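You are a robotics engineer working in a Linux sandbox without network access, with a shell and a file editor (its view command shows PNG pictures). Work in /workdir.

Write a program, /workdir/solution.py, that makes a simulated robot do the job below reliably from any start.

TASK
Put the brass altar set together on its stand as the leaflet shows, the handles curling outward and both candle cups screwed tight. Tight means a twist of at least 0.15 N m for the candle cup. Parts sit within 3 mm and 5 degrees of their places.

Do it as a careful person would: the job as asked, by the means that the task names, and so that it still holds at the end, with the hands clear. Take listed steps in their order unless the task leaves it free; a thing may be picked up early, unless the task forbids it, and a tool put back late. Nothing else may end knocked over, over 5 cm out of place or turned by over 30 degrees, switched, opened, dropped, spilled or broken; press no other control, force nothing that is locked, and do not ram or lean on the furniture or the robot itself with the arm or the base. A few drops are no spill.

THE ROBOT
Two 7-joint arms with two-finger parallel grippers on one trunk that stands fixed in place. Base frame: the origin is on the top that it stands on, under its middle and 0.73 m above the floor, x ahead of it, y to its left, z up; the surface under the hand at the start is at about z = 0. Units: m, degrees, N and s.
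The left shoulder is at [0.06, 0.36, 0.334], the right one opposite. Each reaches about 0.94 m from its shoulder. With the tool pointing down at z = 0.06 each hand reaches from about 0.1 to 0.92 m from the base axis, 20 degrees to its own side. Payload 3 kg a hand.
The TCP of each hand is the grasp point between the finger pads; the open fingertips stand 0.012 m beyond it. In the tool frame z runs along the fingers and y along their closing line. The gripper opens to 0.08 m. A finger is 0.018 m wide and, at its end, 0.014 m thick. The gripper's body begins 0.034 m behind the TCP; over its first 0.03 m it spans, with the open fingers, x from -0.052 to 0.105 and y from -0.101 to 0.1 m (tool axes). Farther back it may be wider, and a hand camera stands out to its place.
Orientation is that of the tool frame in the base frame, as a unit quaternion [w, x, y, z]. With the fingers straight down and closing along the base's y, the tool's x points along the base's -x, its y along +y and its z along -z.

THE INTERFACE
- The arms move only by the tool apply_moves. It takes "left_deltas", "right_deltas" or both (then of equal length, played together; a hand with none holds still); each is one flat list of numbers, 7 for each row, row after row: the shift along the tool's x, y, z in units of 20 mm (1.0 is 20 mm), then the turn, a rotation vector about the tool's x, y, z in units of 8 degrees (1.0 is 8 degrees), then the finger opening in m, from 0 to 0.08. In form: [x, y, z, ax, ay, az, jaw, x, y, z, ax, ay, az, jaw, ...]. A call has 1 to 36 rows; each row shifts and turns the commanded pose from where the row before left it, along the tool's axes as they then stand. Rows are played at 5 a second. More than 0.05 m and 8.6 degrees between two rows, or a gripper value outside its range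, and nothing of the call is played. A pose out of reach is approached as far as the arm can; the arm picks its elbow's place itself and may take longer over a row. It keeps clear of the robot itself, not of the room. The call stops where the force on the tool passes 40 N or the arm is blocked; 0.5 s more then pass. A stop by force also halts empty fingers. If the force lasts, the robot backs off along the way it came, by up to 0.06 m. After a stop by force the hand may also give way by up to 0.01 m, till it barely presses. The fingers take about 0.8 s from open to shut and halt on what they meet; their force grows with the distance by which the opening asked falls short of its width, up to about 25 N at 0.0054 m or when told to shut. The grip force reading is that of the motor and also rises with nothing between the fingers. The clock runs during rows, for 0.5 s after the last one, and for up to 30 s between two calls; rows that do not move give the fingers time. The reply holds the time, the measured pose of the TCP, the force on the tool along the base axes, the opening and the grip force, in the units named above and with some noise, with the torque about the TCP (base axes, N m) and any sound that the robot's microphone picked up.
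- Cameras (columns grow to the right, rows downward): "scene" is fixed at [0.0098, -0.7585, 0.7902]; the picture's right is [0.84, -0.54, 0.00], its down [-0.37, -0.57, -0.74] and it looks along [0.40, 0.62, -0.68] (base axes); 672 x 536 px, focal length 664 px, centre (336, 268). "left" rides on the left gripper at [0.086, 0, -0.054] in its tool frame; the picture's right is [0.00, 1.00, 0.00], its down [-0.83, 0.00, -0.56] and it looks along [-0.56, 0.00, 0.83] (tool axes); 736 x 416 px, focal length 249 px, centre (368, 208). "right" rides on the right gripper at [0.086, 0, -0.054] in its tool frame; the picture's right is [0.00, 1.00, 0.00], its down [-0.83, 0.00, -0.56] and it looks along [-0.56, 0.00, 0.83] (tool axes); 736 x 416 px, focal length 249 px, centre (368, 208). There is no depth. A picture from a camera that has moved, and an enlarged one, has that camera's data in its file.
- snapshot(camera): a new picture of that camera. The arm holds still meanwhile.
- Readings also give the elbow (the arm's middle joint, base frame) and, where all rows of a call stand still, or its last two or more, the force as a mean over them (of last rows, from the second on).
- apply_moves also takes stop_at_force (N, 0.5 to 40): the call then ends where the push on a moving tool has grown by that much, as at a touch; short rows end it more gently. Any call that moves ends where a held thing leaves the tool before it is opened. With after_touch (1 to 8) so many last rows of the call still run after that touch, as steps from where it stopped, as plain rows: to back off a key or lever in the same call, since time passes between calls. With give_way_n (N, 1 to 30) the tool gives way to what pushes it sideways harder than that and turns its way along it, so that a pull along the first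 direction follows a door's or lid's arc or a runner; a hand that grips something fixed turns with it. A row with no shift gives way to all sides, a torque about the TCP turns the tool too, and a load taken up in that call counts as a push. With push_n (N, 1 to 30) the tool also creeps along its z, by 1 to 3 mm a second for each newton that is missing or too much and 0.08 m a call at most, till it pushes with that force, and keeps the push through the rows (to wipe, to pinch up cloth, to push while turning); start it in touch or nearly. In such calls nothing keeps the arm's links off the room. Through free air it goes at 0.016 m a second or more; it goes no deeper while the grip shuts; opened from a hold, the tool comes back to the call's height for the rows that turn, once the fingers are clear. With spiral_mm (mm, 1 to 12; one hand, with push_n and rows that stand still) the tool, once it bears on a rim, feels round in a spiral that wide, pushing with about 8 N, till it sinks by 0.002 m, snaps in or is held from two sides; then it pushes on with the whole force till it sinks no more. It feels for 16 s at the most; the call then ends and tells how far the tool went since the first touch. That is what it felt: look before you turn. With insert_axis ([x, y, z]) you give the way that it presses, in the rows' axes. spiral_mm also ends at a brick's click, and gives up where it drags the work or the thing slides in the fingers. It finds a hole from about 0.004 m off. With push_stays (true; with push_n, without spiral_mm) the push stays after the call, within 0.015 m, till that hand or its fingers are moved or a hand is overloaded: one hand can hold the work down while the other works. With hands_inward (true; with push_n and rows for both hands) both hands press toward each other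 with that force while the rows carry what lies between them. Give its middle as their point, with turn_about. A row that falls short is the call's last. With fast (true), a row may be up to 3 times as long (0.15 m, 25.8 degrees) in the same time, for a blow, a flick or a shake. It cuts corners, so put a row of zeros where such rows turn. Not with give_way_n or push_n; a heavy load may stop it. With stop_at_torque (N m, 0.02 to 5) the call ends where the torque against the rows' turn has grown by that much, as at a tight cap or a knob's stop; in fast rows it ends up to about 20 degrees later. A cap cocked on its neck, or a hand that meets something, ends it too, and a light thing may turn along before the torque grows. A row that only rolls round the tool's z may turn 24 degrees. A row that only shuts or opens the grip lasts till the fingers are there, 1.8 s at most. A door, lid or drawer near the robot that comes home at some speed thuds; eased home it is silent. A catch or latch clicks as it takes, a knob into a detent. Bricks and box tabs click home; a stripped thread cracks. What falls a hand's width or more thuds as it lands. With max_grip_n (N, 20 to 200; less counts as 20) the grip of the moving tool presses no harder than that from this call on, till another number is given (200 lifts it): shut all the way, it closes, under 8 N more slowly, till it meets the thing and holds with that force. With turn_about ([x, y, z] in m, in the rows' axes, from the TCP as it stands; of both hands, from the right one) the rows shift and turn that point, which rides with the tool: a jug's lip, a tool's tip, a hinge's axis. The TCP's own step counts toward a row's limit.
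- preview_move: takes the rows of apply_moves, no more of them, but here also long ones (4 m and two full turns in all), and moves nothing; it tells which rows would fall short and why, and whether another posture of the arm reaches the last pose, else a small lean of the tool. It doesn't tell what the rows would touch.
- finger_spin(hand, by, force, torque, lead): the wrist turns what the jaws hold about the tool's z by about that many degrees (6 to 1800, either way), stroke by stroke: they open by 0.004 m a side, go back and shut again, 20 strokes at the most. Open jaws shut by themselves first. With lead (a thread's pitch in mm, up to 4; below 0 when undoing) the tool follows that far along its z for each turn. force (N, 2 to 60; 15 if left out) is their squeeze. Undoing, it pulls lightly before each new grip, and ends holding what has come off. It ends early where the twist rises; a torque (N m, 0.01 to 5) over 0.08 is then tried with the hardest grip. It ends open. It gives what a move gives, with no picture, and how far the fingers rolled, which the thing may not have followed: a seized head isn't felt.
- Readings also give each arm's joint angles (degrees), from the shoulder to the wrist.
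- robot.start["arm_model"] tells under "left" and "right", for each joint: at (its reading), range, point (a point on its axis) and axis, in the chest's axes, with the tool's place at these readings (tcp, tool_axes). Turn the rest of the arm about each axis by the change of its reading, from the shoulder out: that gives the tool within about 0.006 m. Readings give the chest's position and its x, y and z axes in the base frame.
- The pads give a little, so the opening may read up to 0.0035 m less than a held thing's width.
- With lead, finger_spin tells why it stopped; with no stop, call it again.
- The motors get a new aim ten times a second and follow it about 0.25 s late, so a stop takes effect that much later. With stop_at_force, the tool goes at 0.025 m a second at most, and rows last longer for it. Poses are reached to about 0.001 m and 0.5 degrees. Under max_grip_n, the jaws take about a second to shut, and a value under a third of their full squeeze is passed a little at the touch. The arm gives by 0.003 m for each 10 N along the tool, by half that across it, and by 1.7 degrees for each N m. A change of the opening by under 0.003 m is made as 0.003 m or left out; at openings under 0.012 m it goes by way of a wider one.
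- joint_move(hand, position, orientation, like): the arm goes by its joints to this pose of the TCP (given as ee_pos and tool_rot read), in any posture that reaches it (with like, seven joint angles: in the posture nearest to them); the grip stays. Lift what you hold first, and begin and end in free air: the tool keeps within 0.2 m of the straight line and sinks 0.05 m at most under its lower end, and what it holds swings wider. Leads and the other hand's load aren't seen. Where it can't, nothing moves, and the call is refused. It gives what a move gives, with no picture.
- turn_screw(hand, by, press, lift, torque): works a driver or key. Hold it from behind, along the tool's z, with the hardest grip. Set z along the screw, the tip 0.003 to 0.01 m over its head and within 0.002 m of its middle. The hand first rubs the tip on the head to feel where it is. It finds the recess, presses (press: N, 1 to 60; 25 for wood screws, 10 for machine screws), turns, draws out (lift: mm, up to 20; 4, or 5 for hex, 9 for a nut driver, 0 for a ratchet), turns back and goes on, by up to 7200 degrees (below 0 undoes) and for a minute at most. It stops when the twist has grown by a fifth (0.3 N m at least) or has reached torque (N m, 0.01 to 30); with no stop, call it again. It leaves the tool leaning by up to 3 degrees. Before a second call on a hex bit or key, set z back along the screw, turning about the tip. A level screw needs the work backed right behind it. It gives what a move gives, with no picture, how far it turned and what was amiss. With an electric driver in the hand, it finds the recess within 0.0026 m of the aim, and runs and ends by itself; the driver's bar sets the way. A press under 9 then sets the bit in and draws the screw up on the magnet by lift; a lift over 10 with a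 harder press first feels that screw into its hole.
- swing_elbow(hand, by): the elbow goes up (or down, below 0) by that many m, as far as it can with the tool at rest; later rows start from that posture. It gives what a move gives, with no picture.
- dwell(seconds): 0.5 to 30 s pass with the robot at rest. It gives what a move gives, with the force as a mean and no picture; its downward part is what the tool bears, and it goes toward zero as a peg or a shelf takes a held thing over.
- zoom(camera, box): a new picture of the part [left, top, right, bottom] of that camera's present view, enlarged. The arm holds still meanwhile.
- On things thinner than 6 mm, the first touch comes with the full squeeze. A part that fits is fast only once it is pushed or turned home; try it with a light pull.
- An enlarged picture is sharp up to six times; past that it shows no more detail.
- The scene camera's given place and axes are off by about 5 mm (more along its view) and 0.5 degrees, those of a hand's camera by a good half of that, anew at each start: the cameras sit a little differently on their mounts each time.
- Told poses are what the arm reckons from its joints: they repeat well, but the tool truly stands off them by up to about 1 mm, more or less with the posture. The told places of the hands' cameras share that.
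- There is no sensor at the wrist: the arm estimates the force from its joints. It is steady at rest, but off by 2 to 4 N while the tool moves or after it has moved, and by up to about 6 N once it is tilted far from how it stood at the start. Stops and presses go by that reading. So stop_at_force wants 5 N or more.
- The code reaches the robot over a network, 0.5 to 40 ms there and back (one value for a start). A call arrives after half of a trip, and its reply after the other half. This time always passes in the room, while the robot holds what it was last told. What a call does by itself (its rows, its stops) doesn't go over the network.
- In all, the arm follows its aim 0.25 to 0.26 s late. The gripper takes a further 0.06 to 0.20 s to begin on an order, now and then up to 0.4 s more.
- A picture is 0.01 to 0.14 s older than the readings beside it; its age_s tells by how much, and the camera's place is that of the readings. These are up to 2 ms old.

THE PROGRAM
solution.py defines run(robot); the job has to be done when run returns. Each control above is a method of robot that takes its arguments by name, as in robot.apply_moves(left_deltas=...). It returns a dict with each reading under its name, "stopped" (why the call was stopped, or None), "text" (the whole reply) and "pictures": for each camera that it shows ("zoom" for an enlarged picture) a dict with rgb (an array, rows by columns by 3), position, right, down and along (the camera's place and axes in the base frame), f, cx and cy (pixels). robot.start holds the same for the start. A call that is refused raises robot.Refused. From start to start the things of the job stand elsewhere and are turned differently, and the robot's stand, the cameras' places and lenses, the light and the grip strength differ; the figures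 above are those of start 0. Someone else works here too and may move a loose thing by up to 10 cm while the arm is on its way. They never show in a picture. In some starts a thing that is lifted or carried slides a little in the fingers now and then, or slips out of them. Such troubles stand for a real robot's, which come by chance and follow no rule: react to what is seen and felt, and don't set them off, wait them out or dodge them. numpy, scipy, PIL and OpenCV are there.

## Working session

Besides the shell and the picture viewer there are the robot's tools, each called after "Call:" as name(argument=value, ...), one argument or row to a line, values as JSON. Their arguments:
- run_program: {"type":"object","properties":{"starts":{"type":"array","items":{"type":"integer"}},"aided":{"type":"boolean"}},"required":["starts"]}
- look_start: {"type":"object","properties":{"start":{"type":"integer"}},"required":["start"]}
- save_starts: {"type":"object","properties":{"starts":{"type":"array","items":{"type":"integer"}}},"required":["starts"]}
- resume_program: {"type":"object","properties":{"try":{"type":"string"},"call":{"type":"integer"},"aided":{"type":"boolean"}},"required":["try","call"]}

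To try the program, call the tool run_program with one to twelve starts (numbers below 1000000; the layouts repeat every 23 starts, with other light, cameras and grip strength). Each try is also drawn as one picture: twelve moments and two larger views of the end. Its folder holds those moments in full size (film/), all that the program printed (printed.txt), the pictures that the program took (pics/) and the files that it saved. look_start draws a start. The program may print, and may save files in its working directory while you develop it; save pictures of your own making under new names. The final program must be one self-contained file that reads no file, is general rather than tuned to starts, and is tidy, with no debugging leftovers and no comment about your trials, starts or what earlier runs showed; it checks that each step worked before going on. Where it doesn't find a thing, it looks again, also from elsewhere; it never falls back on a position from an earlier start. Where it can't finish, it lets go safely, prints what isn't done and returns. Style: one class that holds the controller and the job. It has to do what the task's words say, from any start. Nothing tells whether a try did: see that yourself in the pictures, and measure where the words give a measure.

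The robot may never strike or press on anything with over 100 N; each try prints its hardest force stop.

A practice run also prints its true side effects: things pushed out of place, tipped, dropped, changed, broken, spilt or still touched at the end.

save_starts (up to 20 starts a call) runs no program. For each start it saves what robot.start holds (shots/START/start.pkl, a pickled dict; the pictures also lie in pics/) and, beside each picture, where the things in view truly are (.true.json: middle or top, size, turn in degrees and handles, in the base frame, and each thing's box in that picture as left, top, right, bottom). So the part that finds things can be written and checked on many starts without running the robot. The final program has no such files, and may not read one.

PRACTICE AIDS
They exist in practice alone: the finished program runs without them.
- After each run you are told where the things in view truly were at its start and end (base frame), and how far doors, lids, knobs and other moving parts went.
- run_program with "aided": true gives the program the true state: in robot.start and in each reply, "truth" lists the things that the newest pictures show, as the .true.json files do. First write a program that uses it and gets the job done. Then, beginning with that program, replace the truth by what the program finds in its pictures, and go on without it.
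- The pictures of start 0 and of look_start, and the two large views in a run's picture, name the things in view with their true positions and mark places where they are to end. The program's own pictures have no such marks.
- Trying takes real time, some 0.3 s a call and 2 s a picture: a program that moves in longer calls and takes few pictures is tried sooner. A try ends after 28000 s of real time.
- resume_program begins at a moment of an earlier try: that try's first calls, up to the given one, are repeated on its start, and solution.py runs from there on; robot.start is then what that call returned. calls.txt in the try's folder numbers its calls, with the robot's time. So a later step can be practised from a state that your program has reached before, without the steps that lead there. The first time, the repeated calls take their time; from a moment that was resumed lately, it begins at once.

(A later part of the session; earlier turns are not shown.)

```bash
cd /workdir && cat src/30_arm.py src/40_see.py
```

```text
class AltarSet:
    """The controller of the two arms and the job that they do."""

    def __init__(self, robot):
        self.robot = robot
        self.state = robot.start
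        self.jaw = {hand: OPEN for hand in HANDS}
        self.offsets = {hand: [] for hand in HANDS}
        self.mount = {hand: MOUNT.copy() for hand in HANDS}
        self.load = {hand: None for hand in HANDS}
        self.rng = np.random.default_rng(0)
        self.things = []
        self.arms = {}
        for hand in HANDS:
            model = robot.start["arm_model"][hand]
            chest = np.array(robot.start["chest position"])
            tool = shift(chest + model["tcp"])
            tool[:3, :3] = Rotation.from_matrix(np.transpose(model["tool_axes"])).as_matrix()
            self.arms[hand] = dict(at=np.array(model["at"]), limits=np.array(model["range"]).T, tool=tool,
                                   points=chest + model["point"], axes=unit(model["axis"]))

    def add(self, kind, pose):
        """Notes a thing. While a hand holds it, its grip is its pose in that hand's tool frame."""
        self.things.append(dict(kind=kind, pose=pose, hand=None, grip=None, done=False))
        return self.things[-1]

    def others(self, *things):
        return [other for other in self.things if not any(other is thing for thing in things)]

    @staticmethod
    def middle(thing):
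        return carry(thing["pose"], SOLIDS[thing["kind"]]["middle"][None])[0]

    # ------------------------------------------------------------ kinematics

    def forward(self, hand, joints):
        """Tool poses, joint points and joint axes for a stack of postures."""
        arm = self.arms[hand]
        angles = np.radians(np.atleast_2d(joints) - arm["at"])
        pose = np.tile(np.eye(4), (len(angles), 1, 1))
        link = pose.copy()
        points, axes = np.zeros((2, len(angles), 7, 3))
        for i, (point, axis) in enumerate(zip(arm["points"], arm["axes"])):
            points[:, i] = pose[:, :3, :3] @ point + pose[:, :3, 3]
            axes[:, i] = pose[:, :3, :3] @ axis
            cross = np.cross(np.eye(3), axis)
            angle = angles[:, i, None, None]
            link[:, :3, :3] = np.eye(3) + np.sin(angle) * cross + (1 - np.cos(angle)) * (cross @ cross)
            link[:, :3, 3] = point - link[:, :3, :3] @ point
            pose = pose @ link
        return pose @ arm["tool"], points, axes

    def solve(self, hand, goals, joints, relax=0.0, rounds=30):
        """Postures near the given ones that reach the goals, and which of them do."""
        low, high = self.arms[hand]["limits"]
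        joints = np.array(joints, float)
        for i in range(rounds + 1):
            tool, points, axes = self.forward(hand, joints)
            spin = Rotation.from_matrix(goals[:, :3, :3] @ np.swapaxes(tool[:, :3, :3], 1, 2)).as_rotvec()
            error = np.c_[goals[:, :3, 3] - tool[:, :3, 3], 0.3 * spin]
            if i == rounds:
                return joints, np.linalg.norm(error, axis=1) < 5e-4
            across = np.concatenate([np.cross(axes, tool[:, None, :3, 3] - points), 0.3 * axes], 2)
            jacobian = np.swapaxes(across, 1, 2)
            wish = np.zeros_like(joints)
            if relax and i < rounds - 6:
                wish = np.clip(low + 30 - joints, 0, 30) - np.clip(joints - high + 30, 0, 30)
                wish[:, [2, 4]] -= joints[:, [2, 4]] * (0.25, 0.1)
                wish = np.radians(relax * wish)
            rest = error - (jacobian @ wish[..., None])[..., 0]
            step = wish + (across @ np.linalg.solve(jacobian @ across + 2e-4 * np.eye(6), rest[..., None]))[..., 0]
            step /= np.maximum(1, np.abs(step).max(1, keepdims=True) / 0.45)
            joints = np.clip(joints + np.degrees(step), low + 2, high - 2)

    def strain(self, hand, joints):
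        """How awkward postures are: near a limit, folded, stretched or with the elbow far to the side."""
        low, high = self.arms[hand]["limits"]
        room = np.minimum(joints - low, high - joints)
        cost = (np.clip(1 - room / 25, 0, 1) ** 2).sum(-1) * 3 + np.clip((45 - joints[..., 3]) / 20, 0, 5) ** 2
        cost += (joints[..., 2] / 100) ** 2 + (joints[..., 4] / 150) ** 2
        return np.where(room.min(-1) < 5, np.inf, cost)

    def postures(self, hand, goals):
        """Several postures for each goal, with the number of the goal that each belongs to."""
        arm = self.arms[hand]
        low, high = arm["limits"]
        offset = goals[:, :3, 3] - 0.2 * goals[:, :3, 2] - arm["points"][0]
        bearing = np.degrees(np.arctan2(offset[:, 1], offset[:, 0])) * arm["axes"][0, 2]
        seeds = np.array([(0, 0, 0, 135, 0, 45, 0), (45, 10, -45, 135, 60, 60, 0), (-45, 10, 45, 135, -60, 60, 0),
                          (45, 10, -45, 135, -60, 60, 0), (-45, 10, 45, 135, 60, 60, 0)], float)
        index = np.repeat(np.arange(len(goals)), len(seeds))
        joints = np.tile(seeds, (len(goals), 1))
        joints[:, 0] += bearing[index]
        for _ in range(2):
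            tool, _, axes = self.forward(hand, joints)
            rest = np.swapaxes(tool[:, :3, :3], 1, 2) @ goals[index, :3, :3]
            roll = np.degrees(np.arctan2(rest[:, 1, 0] - rest[:, 0, 1], rest[:, 0, 0] + rest[:, 1, 1]))
            start = (low[6] + high[6]) / 2 - 180
            joints[:, 6] = (joints[:, 6] + roll * np.sign((axes[:, 6] * tool[:, :3, 2]).sum(1)) - start) % 360 + start
            joints, reached = self.solve(hand, goals[index], joints, relax=0.5, rounds=16)
        keep = reached & np.isfinite(self.strain(hand, joints))
        return index[keep], joints[keep]

    # ------------------------------------------------------------ clearance

    def arm_balls(self, hand, joints):
        """Centres and radii of balls that fill the arm from the shoulder to the wrist, and the tool poses."""
        tool, points, axes = self.forward(hand, joints)
        shoulder, upper, elbow, wrist = (points[:, i] for i in (1, 2, 3, 5))
        forearm = axes[:, 4] * ((wrist - elbow) * axes[:, 4]).sum(1, keepdims=True)
        balls = [(shoulder + t * (upper - shoulder), 0.07) for t in (0, 0.3, 0.6, 0.85)]
        balls += [(elbow + s * axes[:, 3], 0.065) for s in (-0.055, 0.055)]
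        balls += [(wrist - t * forearm, 0.062) for t in (0.8, 0.6)]
        balls += [(wrist - 0.35 * forearm + s * axes[:, 5], 0.045) for s in (-0.06, 0.06)]
        balls += [(wrist + s * axes[:, 5], 0.058) for s in (-0.065, 0, 0.065)]
        return np.stack([b[0] for b in balls], 1), np.array([b[1] for b in balls]), tool

    def gaps(self, centres, radii, without=()):
        """The least gap, up to 0.04, between each set of balls and the table with the things on it."""
        flat = centres.reshape(-1, 3)
        sizes = np.broadcast_to(radii, centres.shape[:-1]).ravel()
        gap = np.minimum(flat[:, 2] - sizes, 0.04)
        low, high = flat.min(0) - sizes.max() - 0.04, flat.max(0) + sizes.max() + 0.04
        for thing in self.others(*without):
            pose, solid = thing["pose"], SOLIDS[thing["kind"]]
            middle, extent = self.middle(thing), np.abs(pose[:3, :3]) @ solid["half"]
            if thing["hand"] or (middle - extent > high).any() or (middle + extent < low).any():
                continue
            local = (flat - pose[:3, 3]) @ pose[:3, :3]
            near = np.flatnonzero((np.abs(local - solid["middle"]) - solid["half"]).max(1) - sizes < gap)
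            if len(near):
                gap[near] = np.minimum(gap[near], outside(thing["kind"], local[near]) - sizes[near])
        return gap.reshape(centres.shape[:-1]).min(-1)

    def link_gaps(self, hand, joints, alone=False):
        """The least gap between the arm and the room, its own column and, unless alone, the other arm."""
        centres, radii, tool = self.arm_balls(hand, joints)
        gap = self.gaps(centres[:, 2:], radii[2:])
        own = hand_balls(OPEN)
        own = own[(own[:, 3] > 0.015) | (np.arange(len(own)) % 7 == 0)]
        ends = np.concatenate([centres[:, 8:], carry(tool, own[:, :3])], 1)
        end_radii = np.r_[radii[8:], own[:, 3]]
        column = ends - centres[:, :1]
        column[..., 2] = np.maximum(column[..., 2], 0)
        gap = np.minimum(gap, (np.linalg.norm(column, axis=-1) - end_radii).min(1) - 0.07)
        upper = np.linalg.norm(ends[:, 5:, None] - centres[:, None, 1:4], axis=-1).min(2) - end_radii[5:] - 0.065
        gap = np.minimum(gap, upper.min(1))
        if alone:
            return gap
        other = HANDS[hand == "left"]
        theirs, their_radii, their_tool = self.arm_balls(other, self.joints(other))
        theirs = np.r_[theirs[0], carry(their_tool[0], np.array([(0, 0, -0.05), (0, 0, -0.17)])),
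                       theirs[0, :1] - 0.15 * Z, theirs[0, :1] - 0.28 * Z]
        their_radii = np.r_[their_radii, 0.125, 0.1, 0.08, 0.11]
        mine = np.concatenate([centres[:, 4:8], ends], 1)
        between = np.linalg.norm(mine[:, :, None] - theirs, axis=-1) - their_radii - np.r_[radii[4:8], end_radii][:, None]
        return np.minimum(gap, between.min((1, 2)))

    def free_gaps(self, hand, joints):
        """The least gap of the whole arm, the hand and what it holds."""
        balls = hand_balls(self.jaw[hand])
        if self.load[hand] is not None:
            skin = carry(self.load[hand]["grip"], SOLIDS[self.load[hand]["kind"]]["skin"])
            balls = np.r_[balls, np.c_[skin, np.zeros(len(skin))]]
        tool = self.forward(hand, joints)[0]
        return np.minimum(self.gaps(carry(tool, balls[:, :3]), balls[:, 3]), self.link_gaps(hand, joints))

    # ------------------------------------------------------------ moving

    def call(self, control, **arguments):
        reply = getattr(self.robot, control)(**arguments)
        if "left_ee_pos" in reply:
            self.state = reply
        return reply

    def joints(self, hand):
        return np.array(self.state[hand + "_joint angles"])

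    def width(self, hand):
        return self.state[hand + "_grip_width"]

    def force(self, hand):
        return np.array(self.state[hand + "_force"])

    def tool(self, hand):
        pose = shift(self.state[hand + "_ee_pos"])
        pose[:3, :3] = Rotation.from_quat(np.roll(self.state[hand + "_tool_rot"], -1)).as_matrix()
        return pose

    def play(self, hand, rows, **options):
        """Plays rows of (shift, rotation vector in radians) in the tool's axes; tells why they stopped."""
        for first in range(0, len(rows), 36):
            flat = [float(v) for row in rows[first:first + 36]
                    for v in (*(row[:3] / 0.02), *(np.degrees(row[3:]) / 8), self.jaw[hand])]
            stopped = self.call("apply_moves", **{hand + "_deltas": flat}, **options)["stopped"]
            if stopped:
                return stopped
        return None

    def slide(self, hand, goal, stride=0.02, start=None, rest=0, **options):
        """Moves the tool along a straight line."""
        move = inverse(self.tool(hand) if start is None else start) @ goal
        spin = Rotation.from_matrix(move[:3, :3]).as_rotvec()
        count = int(max(np.linalg.norm(move[:3, 3]) / stride, np.linalg.norm(spin) / 0.11)) + 1
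        rows = [np.r_[Rotation.from_rotvec(-spin * i / count).apply(move[:3, 3]), spin] / count for i in range(count)]
        return self.play(hand, rows + [np.zeros(6)] * rest, **options)

    def set_jaw(self, hand, opening, **options):
        self.jaw[hand] = float(np.clip(opening, 0, OPEN))
        self.play(hand, [np.zeros(6)], **options)
        return self.width(hand)

    def route(self, hand, goal):
        """Postures that lead from the present one to the goal with nothing in the way, or None."""
        start = self.joints(hand)
        ends = self.free_gaps(hand, np.array([start, goal]))

        def clear(*stations):
            path = np.concatenate([np.linspace(a, b, int(np.abs(b - a).max() / 2.5) + 2)
                                   for a, b in zip(stations, stations[1:])])
            need = np.full(len(path), 0.025)
            for end, gap in zip((start, goal), ends):
                need = np.minimum(need, min(gap, 0.025) - 0.003 + 0.0012 * np.abs(path - end).max(1))
            return all((self.free_gaps(hand, path[i::4]) >= need[i::4]).all() for i in range(min(4, len(path))))

        if clear(start, goal):
            return [goal]
        low, high = self.arms[hand]["limits"]
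        pair = np.array([start, goal])
        for rise in (0.05, 0.1, 0.17, 0.25):
            above, reached = self.solve(hand, shift(0, 0, rise) @ self.forward(hand, pair)[0], pair, relax=0.2)
            for stations in ([above[0]], [above[1]], list(above)):
                if reached.all() and clear(start, *stations, goal):
                    return stations + [goal]
        for attempt in range(120):
            via = np.where(self.rng.random(7) < 0.5, pair.mean(0), pair[self.rng.integers(2)])
            via = np.clip(via + self.rng.normal(0, 10 + attempt / 4, 7) - (0, 15, 0, 15, 0, 0, 0), low + 8, high - 8)
            if self.free_gaps(hand, via)[0] > 0.03 and clear(start, via, goal):
                return [via, goal]
        return None

    def travel(self, hand, goal):
        """Takes the arm to a posture through free air; tells whether it got there."""
        stations = self.route(hand, goal)
        if stations is None:
            return False
        for station in stations:
            start = self.joints(hand)
            count = int((np.abs(station - start) / (35, 30, 35, 30, 45, 45, 90)).max()) + 1
            for joints in np.linspace(start, station, count + 1)[1:]:
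                pose = self.forward(hand, joints)[0][0]
                try:
                    reply = self.call("joint_move", hand=hand, position=pose[:3, 3].tolist(),
                                      orientation=np.roll(Rotation.from_matrix(pose[:3, :3]).as_quat(), 1).tolist(),
                                      like=joints.tolist())
                except self.robot.Refused as refusal:
                    self.note("travel refused:", refusal)
                    return False
                if reply["stopped"]:
                    self.note("travel stopped:", reply["stopped"])
                    return False
        return True

    def reach(self, hand, goals, costs=None, margin=0.02):
        """Goes to the easiest of some tool poses in free air; gives its number or None."""
        goals = np.array(goals)
        index, joints = self.postures(hand, goals)
        if not len(index):
            return None
        cost = self.strain(hand, joints) + np.abs(joints - self.joints(hand)).sum(1) / 300
        cost += 0 if costs is None else np.asarray(costs)[index]
        cost[self.free_gaps(hand, joints) < margin] = np.inf
        for i in np.argsort(cost)[:4]:
            if np.isfinite(cost[i]) and self.travel(hand, joints[i]):
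                return index[i]
        return None

    # ------------------------------------------------------------ seeing

    def view_of(self, hand, picture):
        """A picture with its camera's pose, its colour measures and the balls of the robot that may hide things."""
        told = shift(picture["position"])
        told[:3, :3] = Rotation.from_matrix(np.c_[picture["right"], picture["down"], picture["along"]]).as_matrix()
        tool = told @ inverse(MOUNT)
        self.offsets[hand].append(tool[:3, 3] - self.state[hand + "_ee_pos"])
        tool[:3, 3] -= np.median(self.offsets[hand], 0)
        rgb = cv2.GaussianBlur(picture["rgb"].astype(np.float32), (0, 0), 0.7)
        logs = np.log(rgb + 6)
        balls = []
        for arm in HANDS:
            own = hand_balls(self.width(arm))
            centres, radii, _ = self.arm_balls(arm, self.joints(arm))
            own[:, :3] = carry(self.tool(arm), own[:, :3])
            balls += [own[:FINGER_BALLS]] if arm == hand else [own]
            balls += [np.c_[centres[0], radii + 0.015][:8 if arm == hand else None]]
        return dict(hand=hand, tool=tool, pose=tool @ self.mount[hand], f=picture["f"], balls=np.concatenate(balls),
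                    centre=np.array([picture["cx"], picture["cy"]]) - 0.5, rgb=rgb, yellow=logs[..., 1] - logs[..., 2],
                    red=0.6 * (logs[..., 0] - logs[..., 1]), gold=(rgb[..., 1] - rgb[..., 2]) / 75)

    @staticmethod
    def project(view, points):
        """The pixels and the depths of points."""
        local = (points - view["pose"][:3, 3]) @ view["pose"][:3, :3]
        depth = np.maximum(local[..., 2], 0.01)
        return np.clip(view["f"] * local[..., :2] / depth[..., None] + view["centre"], -2e4, 2e4), depth

    @staticmethod
    def sample(image, pixels, outside=0.0):
        pixels = pixels.astype(np.float32)
        return cv2.remap(image, pixels[..., 0], pixels[..., 1], cv2.INTER_LINEAR, borderValue=(outside,) * 3)

    def paint(self, view, kind, pose, mask=None):
        """Adds a part's silhouette to a mask."""
        mask = np.zeros(view["red"].shape, np.uint8) if mask is None else mask
        for piece in SHAPES[kind]:
            pixels, depth = self.project(view, carry(pose, piece))
            if depth.min() > 0.01:
                cv2.fillConvexPoly(mask, cv2.convexHull(np.round(pixels * 8).astype(np.int32)), 255, shift=3)
        return mask

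    def cover(self, view, others, depth):
        """The mask of what a view can't tell about a part at some depth: other parts, and the robot in front."""
        mask = np.zeros(view["red"].shape, np.uint8)
        for other in others:
            if other["kind"] not in SCENERY:
                self.paint(view, other["kind"], view["tool"] @ other["grip"] if other["hand"] else other["pose"], mask)
        pixels, depths = self.project(view, view["balls"][:, :3])
        for pixel, distance, radius in zip(pixels, depths, view["balls"][:, 3]):
            if radius + 0.01 < distance < depth + radius + 0.02:
                size = view["f"] * (radius + 0.0015) / distance
                cv2.circle(mask, np.round(pixel).astype(int).tolist(), int(size), 255, -1)
        return mask

    def prepare(self, views, thing):
        """Views with what hides a thing in them; for a held thing they stand in the tool frame."""
        prepared = []
        for view in views:
            frame = inverse(view["tool"]) if thing["hand"] else np.eye(4)
            place = view["tool"][:3, 3] if thing["hand"] else self.middle(thing)
            hidden = self.cover(view, self.others(thing), self.project(view, place)[1])
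            prepared.append(dict(view, hidden=hidden, pose=frame @ view["pose"]))
        return prepared

    def outline(self, view, kind, pose):
        """Points of a part (in its own frame) on its visible outline, and the outline's normals in the picture."""
        points, normals = [], []
        spacing = max(2.5, 0.0008 * view["f"] / self.project(view, pose[:3, 3])[1])
        for piece in SHAPES[kind]:
            pixels = self.project(view, carry(pose, piece))[0]
            hull = cv2.convexHull(pixels.astype(np.float32), returnPoints=False)[:, 0]
            after = np.roll(hull, -1)
            edges = pixels[after] - pixels[hull]
            lengths = np.linalg.norm(edges, axis=1) + 1e-9
            ends = np.cumsum(lengths)
            marks = np.arange(spacing / 2, min(ends[-1], 6000), spacing)
            i = np.searchsorted(ends, marks)
            rest = ((ends[i] - marks) / lengths[i])[:, None]
            points.append(piece[hull[i]] * rest + piece[after[i]] * (1 - rest))
            normals.append(edges[i, ::-1] * (1, -1) / lengths[i, None])
        points, normals = np.concatenate(points), np.concatenate(normals)
        if not len(points):
            return points, normals
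        across = self.project(view, carry(pose, points))[0][:, None] + normals[:, None] * np.array([[-3], [2], [4]])
        keep = self.sample(view["hidden"], across, 255).max(1) < 64
        keep &= self.sample(self.paint(view, kind, pose), across[:, 1:]).max(1) < 128
        return points[keep], normals[keep]

    def edges(self, view, kind, pixels, normals, reach):
        """How far along each normal the part's colour ends, in pixels, and how clear that edge is (0 to 1)."""
        stride = max(1.0, reach / 8)
        marks = np.arange(-11, 12) * stride
        tint = self.sample(view[{"candle": "red", "stand": "gold"}.get(kind, "yellow")],
                           pixels[:, None] + normals[:, None] * marks[:, None], np.nan)
        tint = np.clip(tint, 0.15, 0.75)
        drop = np.nan_to_num(ndimage.correlate1d(tint, np.array([1, 1, 1, 0, -1, -1, -1]) / 3, axis=1)[:, 3:-3])
        marks = marks[3:-3]
        best = (drop * np.exp(-0.5 * (marks / (1.5 * reach)) ** 2)).argmax(1)
        clear = np.clip(drop[np.arange(len(best)), best] / 0.12 - 0.6, 0, 1)
        offsets = marks[best]
        if stride == 1:
            near = offsets[:, None] + np.arange(-3.5, 4, 0.5)
            colours = self.sample(view["rgb"], pixels[:, None] + normals[:, None] * near[..., None])
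            change = colours[:, :-2] - colours[:, 2:]
            change = np.maximum((change * (colours[:, 1] - colours[:, -2])[:, None]).sum(2), 0)
            weights = np.maximum(change - 0.5 * change.max(1, keepdims=True), 0) + 1e-9
            offsets = (weights * near[:, 1:-1]).sum(1) / weights.sum(1)
        return offsets, clear

    def residuals(self, view, kind, pose, pivot, width):
        """For each outline point: how it answers to a step of the part and of the camera, its distance from the
        edge that is found within some width, how clear that edge is, and how exact it can be."""
        points, normals = self.outline(view, kind, pose)
        if len(points) < 3:
            return np.zeros((0, 15))
        points = carry(pose, points)
        pixels, depth = self.project(view, points)
        pixel_size = depth / view["f"]
        offsets, clear = self.edges(view, kind, pixels, normals, max(3, width / pixel_size.mean()))
        local = np.c_[normals, -(normals * (pixels - view["centre"])).sum(1) / view["f"]]
        push = local @ view["pose"][:3, :3].T
        return np.c_[push, np.cross(points - pivot, push), -local, np.cross(local, carry(inverse(view["pose"]), points)),
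                     offsets * pixel_size, clear, np.maximum(0.0002, 0.6 * pixel_size)]

    def fit(self, kind, pose, views, doubt, pivot=None, reach=0.005, calibrate=False):
        """Moves a part till its outline lies on the edges in prepared views.

        The doubt is the spread of its pose along (m) and about (degrees) the axes, about a pivot. Each of several
        views may stand a little off its told place. The result has the pose, the match (the share of the outline
        that lies on an edge), the count of outline points and, when calibrating, the step of the camera's mount.
        """
        views = [dict(view) for view in views]
        pivot = carry(pose, SOLIDS[kind]["middle"][None])[0] if pivot is None else np.array(pivot, float)
        prior = np.diag(np.r_[doubt[:3], np.radians(doubt[3:]), [0.004] * 3 + [0.01] * 3 if calibrate else [1e-7] * 6,
                              [3e-4 if len(views) > 1 else 1e-7] * (3 * len(views))] ** -2.0)
        total = np.zeros(len(prior))
        for width in (*np.geomspace(reach, 0.0008, 6), 0.0008):
            found = [self.residuals(view, kind, pose, pivot, width) for view in views]
            owners = np.repeat(np.eye(len(views)), [len(part) for part in found], 0)
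            found = np.concatenate(found)
            if len(found) < 10:
                return dict(pose=pose, match=0.0, count=0, mount=np.eye(4))
            rows = np.c_[found[:, :12], -(owners[:, :, None] * found[:, None, :3]).reshape(len(found), -1)]
            errors, clear, scales = found[:, 12:].T
            step = np.zeros(len(prior))
            for slack in (1.0, 0.5, 0.3, 0.25, 0.25):
                misses = (errors - rows @ step) / np.maximum(scales, slack * width)
                weights = clear / (1 + misses ** 2) ** 2 / (4 * scales + width / 2) ** 2
                step = np.linalg.solve(prior + rows.T @ (rows * weights[:, None]),
                                       rows.T @ (weights * errors) - prior @ total)
            total += step
            pose = about(pivot, nudge(step)) @ pose
            pivot = pivot + step[:3]
            for view, offset in zip(views, step[12:].reshape(-1, 3)):
                view["pose"] = shift(offset) @ view["pose"] @ nudge(step[6:12])
        good = (clear > 0.3) & (np.abs(errors - rows @ step) < 0.0002 + 1.5 * scales)
        return dict(pose=pose, match=good.mean(), count=len(good), mount=nudge(total[6:12]))

    def photo(self, hand, points=None, margin=0.015):
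        """A view from the hand's camera, enlarged to take in some points with a margin around them."""
        full = self.robot.start["pictures"][hand]
        size = np.array(full["rgb"].shape[1::-1])
        zoom = 1.0
        if points is not None:
            pixels, depth = self.project(dict(pose=self.tool(hand) @ self.mount[hand], f=full["f"], centre=size / 2),
                                         np.array(points))
            border = full["f"] * margin / depth[:, None]
            low, high = np.clip((pixels - border).min(0), 0, size), np.clip((pixels + border).max(0), 0, size)
            zoom = min(5.5, (size / (high - low + 1)).min())
        if zoom < 1.1:
            return self.view_of(hand, self.call("snapshot", camera=hand)["pictures"][hand])
        half = size / zoom / 2
        middle = np.clip((low + high) / 2, half, size - half)
        box = np.r_[middle - half, middle + half].round().astype(int).tolist()
        return self.view_of(hand, self.call("zoom", camera=hand, box=box)["pictures"]["zoom"])

    @staticmethod
    def aim(point, bearing, dip, distance, roll=0):
        """The tool pose that makes its camera look at a point along a bearing, dipping below the level."""
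        camera = shift(point) @ turn(Z, bearing + 90) @ turn(X, 90 + dip) @ shift(0, 0, -distance) @ turn(Z, roll)
        return camera @ inverse(MOUNT)
```

```bash
cd /workdir && cat src/60_handle.py dev/common.py dev/phys.py dev/e11.py; ls; ls runs 2>/dev/null
```

```text
    # ------------------------------------------------------------ choosing grips

    def stances(self, thing, tools, widths, rise, hands=HANDS):
        """For tool poses at which a part is taken or let go: the opening, and for each hand a cost and a posture.

        The hand must be free to leave such a pose backward, and upward by the rise. The cost is infinite where it
        is not.
        """
        penalty = np.full(len(tools), np.inf)
        openings = np.zeros(len(tools))
        ways = [tools @ shift(0, 0, share * STANDOFF[2, 3]) for share in (0, 0.33, 0.67, 1)]
        ways += [shift(0, 0, share * rise) @ tools for share in (0.33, 0.67, 1)]
        for slack, extra in ((0.018, 0.0), (0.01, 0.7)):
            for width in np.unique(widths):
                balls = hand_balls(min(OPEN, width + slack))
                balls[FINGER_BALLS:, 3] += 0.003
                some = np.flatnonzero((widths == width) & (tools[:, 2, 2] < 0.1) & (penalty > extra))
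                gap = np.full(len(some), 0.04)
                for way in ways:
                    if len(some):
                        gap = np.minimum(gap, self.gaps(carry(way[some], balls[:, :3]), balls[:, 3], [thing]))
                        some, gap = some[gap > 0.0008], gap[gap > 0.0008]
                cost = extra + 1.5 * np.clip(1 - gap / 0.008, 0, 1) ** 2
                some, cost = some[cost < penalty[some]], cost[cost < penalty[some]]
                penalty[some], openings[some] = cost, min(OPEN, width + slack)
        found = dict(openings=openings)
        for hand in hands:
            costs, best = np.full(len(tools), np.inf), np.zeros((len(tools), 7))
            found[hand] = costs, best
            wrists = np.linalg.norm(tools[:, :3, 3] - 0.2 * tools[:, :3, 2] - self.arms[hand]["points"][1], axis=1)
            some = np.flatnonzero(np.isfinite(penalty) & (wrists < 0.85))
            index, joints = self.postures(hand, tools[some]) if len(some) else ([], [])
            if not len(index):
                continue
            index = some[index]
            cost = penalty[index]
            for way, weight in ((ways[0], 1.0), (ways[3], 0.25), (ways[-1], 0.25)):
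                near, reached = self.solve(hand, way[index], joints, rounds=6)
                gap = self.link_gaps(hand, near, alone=True)
                cost = cost + weight * (self.strain(hand, near) + np.clip(1 - gap / 0.03, 0, 1))
                cost[~reached | (gap < 0.008)] = np.inf
            order = np.argsort(-cost)
            costs[index[order]], best[index[order]] = cost[order], joints[order]
        return found

    def grips_at(self, thing, pose, rise=0.06, styles=None, hands=HANDS):
        """The stances of all of a part's grips, or of those of some styles, with the part at some pose."""
        grips = GRIPS[thing["kind"]]
        tools = pose @ grips["tools"]
        if styles is not None:
            tools[~np.isin(grips["styles"], styles), :3, :3] = np.eye(3)
        return self.stances(thing, tools, grips["widths"], rise, hands)

    @staticmethod
    def best_pair(kind, takes, puts, any_heading):
        """The cost, the hand and the number of the grip that serves best both to take a part and to put it down."""
        grips = GRIPS[kind]
        pairs = []
        for hand in HANDS:
            after = puts[hand][0]
            if any_heading:
                after = np.where(grips["styles"][:, None] == grips["styles"], after, np.inf).min(1)
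            total = takes[hand][0] + after + grips["costs"]
            pairs.append((total.min(), hand, total.argmin()))
        return min(pairs)

    # ------------------------------------------------------------ taking and putting down

    def skin(self, thing):
        pose = self.tool(thing["hand"]) @ thing["grip"] if thing["hand"] else thing["pose"]
        return carry(pose, SOLIDS[thing["kind"]]["skin"])

    def confirm(self, thing, views, doubt=(0.002, 0.002, 0.001, 1.5, 1.5, 4)):
        """Measures a thing that stands where it is thought to; tells whether it is there."""
        found = self.fit(thing["kind"], thing["pose"], self.prepare(views, thing), doubt)
        self.note("confirm", thing["kind"], "%.2f" % found["match"], found["count"],
                  (inverse(thing["pose"]) @ found["pose"])[:3, 3] * 1000, "%.1f" % apart(thing["pose"], found["pose"])[1])
        if found["match"] > 0.55:
            thing["pose"] = found["pose"]
        return found["match"] > 0.55

    def measure_grip(self, thing, views):
        """Measures how a part sits in the fingers; tells whether that could be seen."""
        found = self.fit(thing["kind"], thing["grip"], self.prepare(views, thing), (0.001, 0.001, 0.001, 1, 3, 1),
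                         pivot=(0, 0, 0.003))
        step = found["pose"] @ inverse(thing["grip"])
        self.note("in hand", thing["kind"], "%.2f" % found["match"], found["count"], step[:3, 3] * 1000,
                  Rotation.from_matrix(step[:3, :3]).as_rotvec(degrees=True), "w", self.width(thing["hand"]))
        if found["match"] > 0.55:
            thing["grip"] = found["pose"]
        return found["match"] > 0.55

    def make_way(self, hand):
        """Parks the other arm."""
        other = HANDS[hand == "left"]
        side = 1 if other == "left" else -1
        rest = shift(0.27, side * 0.62, 0.5) @ turn(Z, side * 50) @ DOWN
        if apart(self.tool(other), rest)[0] > 0.02:
            self.reach(other, [rest])

    def take(self, thing, hand, number, joints, opening):
        """Takes a part with one of its grips and lifts it."""
        grip = GRIPS[thing["kind"]]["tools"][number]
        self.make_way(hand)
        self.set_jaw(hand, OPEN)
        if not self.travel(hand, self.solve(hand, (thing["pose"] @ grip @ STANDOFF)[None], [joints])[0][0]):
            return False
        if not self.confirm(thing, [self.photo(hand, self.skin(thing))]):
            return False
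        self.set_jaw(hand, opening)
        goal = thing["pose"] @ grip
        stopped = self.creep(hand, goal, STANDOFF[2, 3] * goal[:3, 2] * np.array([[0.45], [0.2], [0]]), 12)
        self.note("at grip", stopped, (inverse(goal) @ self.tool(hand))[:3, 3] * 1000)
        self.set_jaw(hand, 0)
        thing.update(hand=hand, grip=inverse(self.tool(hand)) @ thing["pose"])
        self.load[hand] = thing
        self.show(hand, "shut")
        self.slide(hand, shift(0, 0, 0.06) @ self.tool(hand), stride=0.01)
        self.show(hand, "lifted")
        return self.measure_grip(thing, [self.photo(hand, self.skin(thing))])

    def creep(self, hand, goal, offsets, force):
        """Nears a pose by way of offsets from it, making up for half of each miss; tells why it stopped."""
        start = self.tool(hand)
        for offset in offsets:
            station = shift(offset) @ goal
            stopped = self.slide(hand, station, stride=0.01, start=start, stop_at_force=force)
            if stopped:
                return stopped
            miss = inverse(station) @ self.tool(hand)
            start = station @ nudge(np.r_[miss[:3, 3], Rotation.from_matrix(miss[:3, :3]).as_rotvec()] / 2)
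        return None

    def carry_to(self, thing, goal, rise, any_heading):
        """Brings a held part over its place; gives the place as it is headed there and the opening to let go with."""
        hand = thing["hand"]
        goals = np.array([goal @ turn(Z, angle) for angle in (ALL_ROUND if any_heading else [0])])
        tools = goals @ inverse(thing["grip"])
        found = self.stances(thing, tools, np.full(len(tools), self.width(hand)), rise, [hand])
        costs, joints = found[hand]
        costs = costs + np.abs(joints - self.joints(hand)).sum(1) / 600
        for i in np.argsort(costs)[:4]:
            above = self.solve(hand, (shift(0, 0, rise) @ tools[i])[None], [joints[i]])[0][0]
            if np.isfinite(costs[i]) and self.travel(hand, above):
                return goals[i], found["openings"][i]
        return None, None

    def let_go(self, thing, opening):
        hand = thing["hand"]
        thing.update(pose=self.tool(hand) @ thing["grip"], hand=None, grip=None)
        self.load[hand] = None
        self.set_jaw(hand, opening)
        self.slide(hand, self.tool(hand) @ STANDOFF, stride=0.012)

import pickle, time, builtins
_out=open('out.txt','w')
def P(*a,**k): builtins.print(*a,**k,file=_out,flush=True)
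np.set_printoptions(precision=4,suppress=True,linewidth=200)
def dirn(az,el):
    a,e=np.radians([az,el]); return np.array([np.cos(a)*np.cos(e),np.sin(a)*np.cos(e),-np.sin(e)])
class Dev(AltarSet):
    def __init__(s,robot):
        s.log=[]; s.tag=''; s.truth=robot.start.get('truth'); s.t0=time.time()
        super().__init__(robot)
    def note(s,*a): P('[%.0f %.0f]'%(s.state['time'],time.time()-s.t0),*a)
    def call(s,control,**k):
        r=super().call(control,**k)
        if r.get('pictures'):
            for c,p in r['pictures'].items():
                s.log.append(dict(pic=p,cam=k.get('camera'),tag=s.tag,truth=r.get('truth'),read={a:v for a,v in s.state.items() if a not in('pictures','truth','text')}))
        return r
    def show(s,h,tag=''):
        r=s.state; T=s.tool(h)
        s.note(tag,h,T[:3,3],'z',T[:3,2].round(3),'F',r[h+'_force'],'T',r[h+'_torque'],'w',r[h+'_grip_width'],'g',r[h+'_grasp_force'],'q',s.joints(h).round(0),r['stopped'] or '')
    def true(s,name,side=0):
        c=[t for t in s.truth if name in t['name']]
        c.sort(key=lambda t:-side*t['centre'][1]); return c[0]
    def zoomat(s,h,Pt,size,tag=''):
        s.tag=tag
        d=carry(inverse(s.tool(h)@MOUNT),np.array([Pt]))[0]
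        u=368+248.8*d[0]/d[2]; v=208+248.8*d[1]/d[2]; hh=min(248.8*size/d[2]/2,208); w=hh*736/416
        u=np.clip(u,w,736-w); v=np.clip(v,hh,416-hh)
        return s.call('zoom',camera=h,box=[int(u-w),int(v-hh),int(u+w),int(v+hh)])['pictures']['zoom']
    def snap(s,h,tag=''):
        s.tag=tag; return s.call('snapshot',camera=h)['pictures'][h]
    def aimed(s,Pt,az,el,dist,roll=0):
        d=dirn(az,el); r=dirn(az+90,0); C=shift(np.array(Pt)-d*dist); C[:3,:3]=np.c_[r,np.cross(d,r),d]
        return C@turn(Z,roll)@inverse(MOUNT)
    def true_room(s):
        seen=set()
        for t in s.truth:
            k=kindof(t); key=(t['name'],tuple(t.get('centre',())))
            if key in seen: continue
            seen.add(key)
            if 'leaflet' in t['name']: s.add('leaflet',shift(t['centre'][0],t['centre'][1],0)@turn(Z,t['yaw']+90))
            if not k: continue
            th=s.add(k,tpose(t))
            if k=='stand':
                s.stand=th
                for o in('plinth','board','furniture'): s.add(o,th['pose'].copy())
            if k=='handle': s.add('block',th['pose'].copy())
            if k=='candle': s.add('ring',th['pose'].copy())
        s.add('mast',np.eye(4))
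    def of(s,kind,side=0):
        return max((t for t in s.things if t['kind']==kind),key=lambda t:side*t['pose'][1,3])
def kindof(t): return {k:k for k in('stand','censer','lid','stem','pan','cup','candle','handle')}.get(t['name'].split()[-1])
def tpose(t):
    k=kindof(t); c=np.array(t['centre'])
    H=dict(censer=.103,lid=.055,stem=.066,pan=.018,cup=.036,candle=.075,handle=.07,stand=.146)[k]
    if k=='stand': return shift(c[0],c[1],.012)
    if k=='censer': R=turn(Z,t['yaw']+90) if t['tilt']<10 else turn(Y,t['tilt'])
    elif k=='handle': return shift(c)@turn(Z,t['yaw']-90)@shift(0,-.007,-.035)
    else: R=turn(Z,t['yaw'])@turn(Y,t['tilt'])
    return shift(c)@R@shift(0,0,-H/2)
def run(robot):
    b=Dev(robot)
    try: job(b)
    finally: pickle.dump(b.log,open('log.pkl','wb'))
def calibrate(b):
    st=b.stand; mid=st['pose'][:3,3]+[0,0,.04]
    for h in HANDS:
        b.make_way(h); V=[]
        for az,el in ((0,85),(180,55),(0,50),(90,55),(-90,55)):
            if b.reach(h,[b.aim(mid,az+d,el,.26,r) for d in (0,20,-20) for r in (0,180)]) is not None:
                b.tag='stand'; V.append(b.photo(h,b.skin(st)))
        f=b.fit('stand',st['pose'],b.prepare(V,st),[.01]*3+[.3,.3,3],reach=.008,calibrate=True)
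        b.mount[h]=b.mount[h]@f['mount']; st['pose']=f['pose']
        b.note('calibrated',h,f['match'],f['pose'][:3,3],f['mount'][:3,3]*1000)
def pickfor(b,th,goal,rise,styles=None):
    k=th['kind']; T=b.grips_at(th,th['pose'],styles=styles); U=b.grips_at(th,goal,rise,styles=styles)
    c,h,i=b.best_pair(k,T,U,k in ROUND); b.note('=====',k,'plan',c,h,GRIPS[k]['styles'][i])
    if not np.isfinite(c): return False
    b.tag=k
    return b.take(th,h,i,T[h][1][i],T['openings'][i])
def insert(b,th,base,seat,depth,look,release=True):
    h=th['hand']; rise=depth+.025
    goal,op=b.carry_to(th,base['pose']@seat,rise,th['kind'] in ROUND)
    if goal is None: b.note('no carry'); return
    seat=inverse(base['pose'])@goal
    b.tag=th['kind']+'_over'
    v=b.photo(h,np.r_[b.skin(th),look])
    b.measure_grip(th,[v]); b.confirm(base,[v],(.002,.002,.001,.2,.2,.5))
    tool=base['pose']@seat@inverse(th['grip'])
    s=b.creep(h,tool,np.outer([depth+.015,depth+.008,depth+.003],Z),12)
    b.note('above',s,(b.tool(h)[:3,3]-tool[:3,3])*1000,'ang %.2f'%apart(b.tool(h),tool)[1]); b.show(h)
    s=b.slide(h,shift(0,0,-.008)@tool,stride=.005,start=shift(0,0,depth+.003)@tool,stop_at_force=10)
    b.note('down',s,(b.tool(h)[:3,3]-tool[:3,3])*1000); b.show(h)
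    b.tag=th['kind']+'_down'; v=b.photo(h,np.r_[b.skin(th),look]); b.measure_grip(th,[v])
    b.note('part in base',(inverse(base['pose'])@b.tool(h)@th['grip'])[:3,3]*1000)
    if release:
        b.let_go(th,op); b.tag=th['kind']+'_after'; b.confirm(th,[b.photo(h,np.r_[b.skin(th),look])])
        b.note('part in base',(inverse(base['pose'])@th['pose'])[:3,3]*1000,'lean %.1f'%lean(th['pose']))
    return op
def post(b,sd): return carry(b.stand['pose']@shift(0,sd*ROD_Y,0),np.array([[.034,.034,.028],[-.034,-.034,.028],[.034,-.034,.028],[-.034,.034,.028],[0,0,.146]]))
def job(b):
    b.true_room(); calibrate(b); st=b.stand
    cen=b.of('censer'); seat=shift(0,0,.015)
    if pickfor(b,cen,st['pose']@seat,.04,[0]): insert(b,cen,st,seat,.009,b.skin(st))
    for sd in (1,-1):
        th=b.of('handle',sd); seat=turn(Z,90-90*sd)@shift(0,EAR_Y,EAR_TOP-.012)
        if pickfor(b,th,cen['pose']@seat,.04,[0]): insert(b,th,cen,seat,.012,b.skin(cen))
    th=b.of('lid'); seat=shift(0,0,.095)
    if pickfor(b,th,cen['pose']@seat,.04): insert(b,th,cen,seat,.008,b.skin(cen))
    for k,z,d in (('stem',.052,.094),('pan',.118,.028)):
        for th,sd in [(b.of(k,sd),sd) for sd in (1,-1)]:
            seat=shift(0,sd*ROD_Y,z)
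            if pickfor(b,th,st['pose']@seat,d+.025): insert(b,th,st,seat,d,post(b,sd))
__pycache__
build.sh
dev
pics
runs
shots
solution.py
src
start0
tools
003_start2
004_start4
005_start2
006_start9
007_start9
008_start9
009_start0
010_start2
011_start2
```

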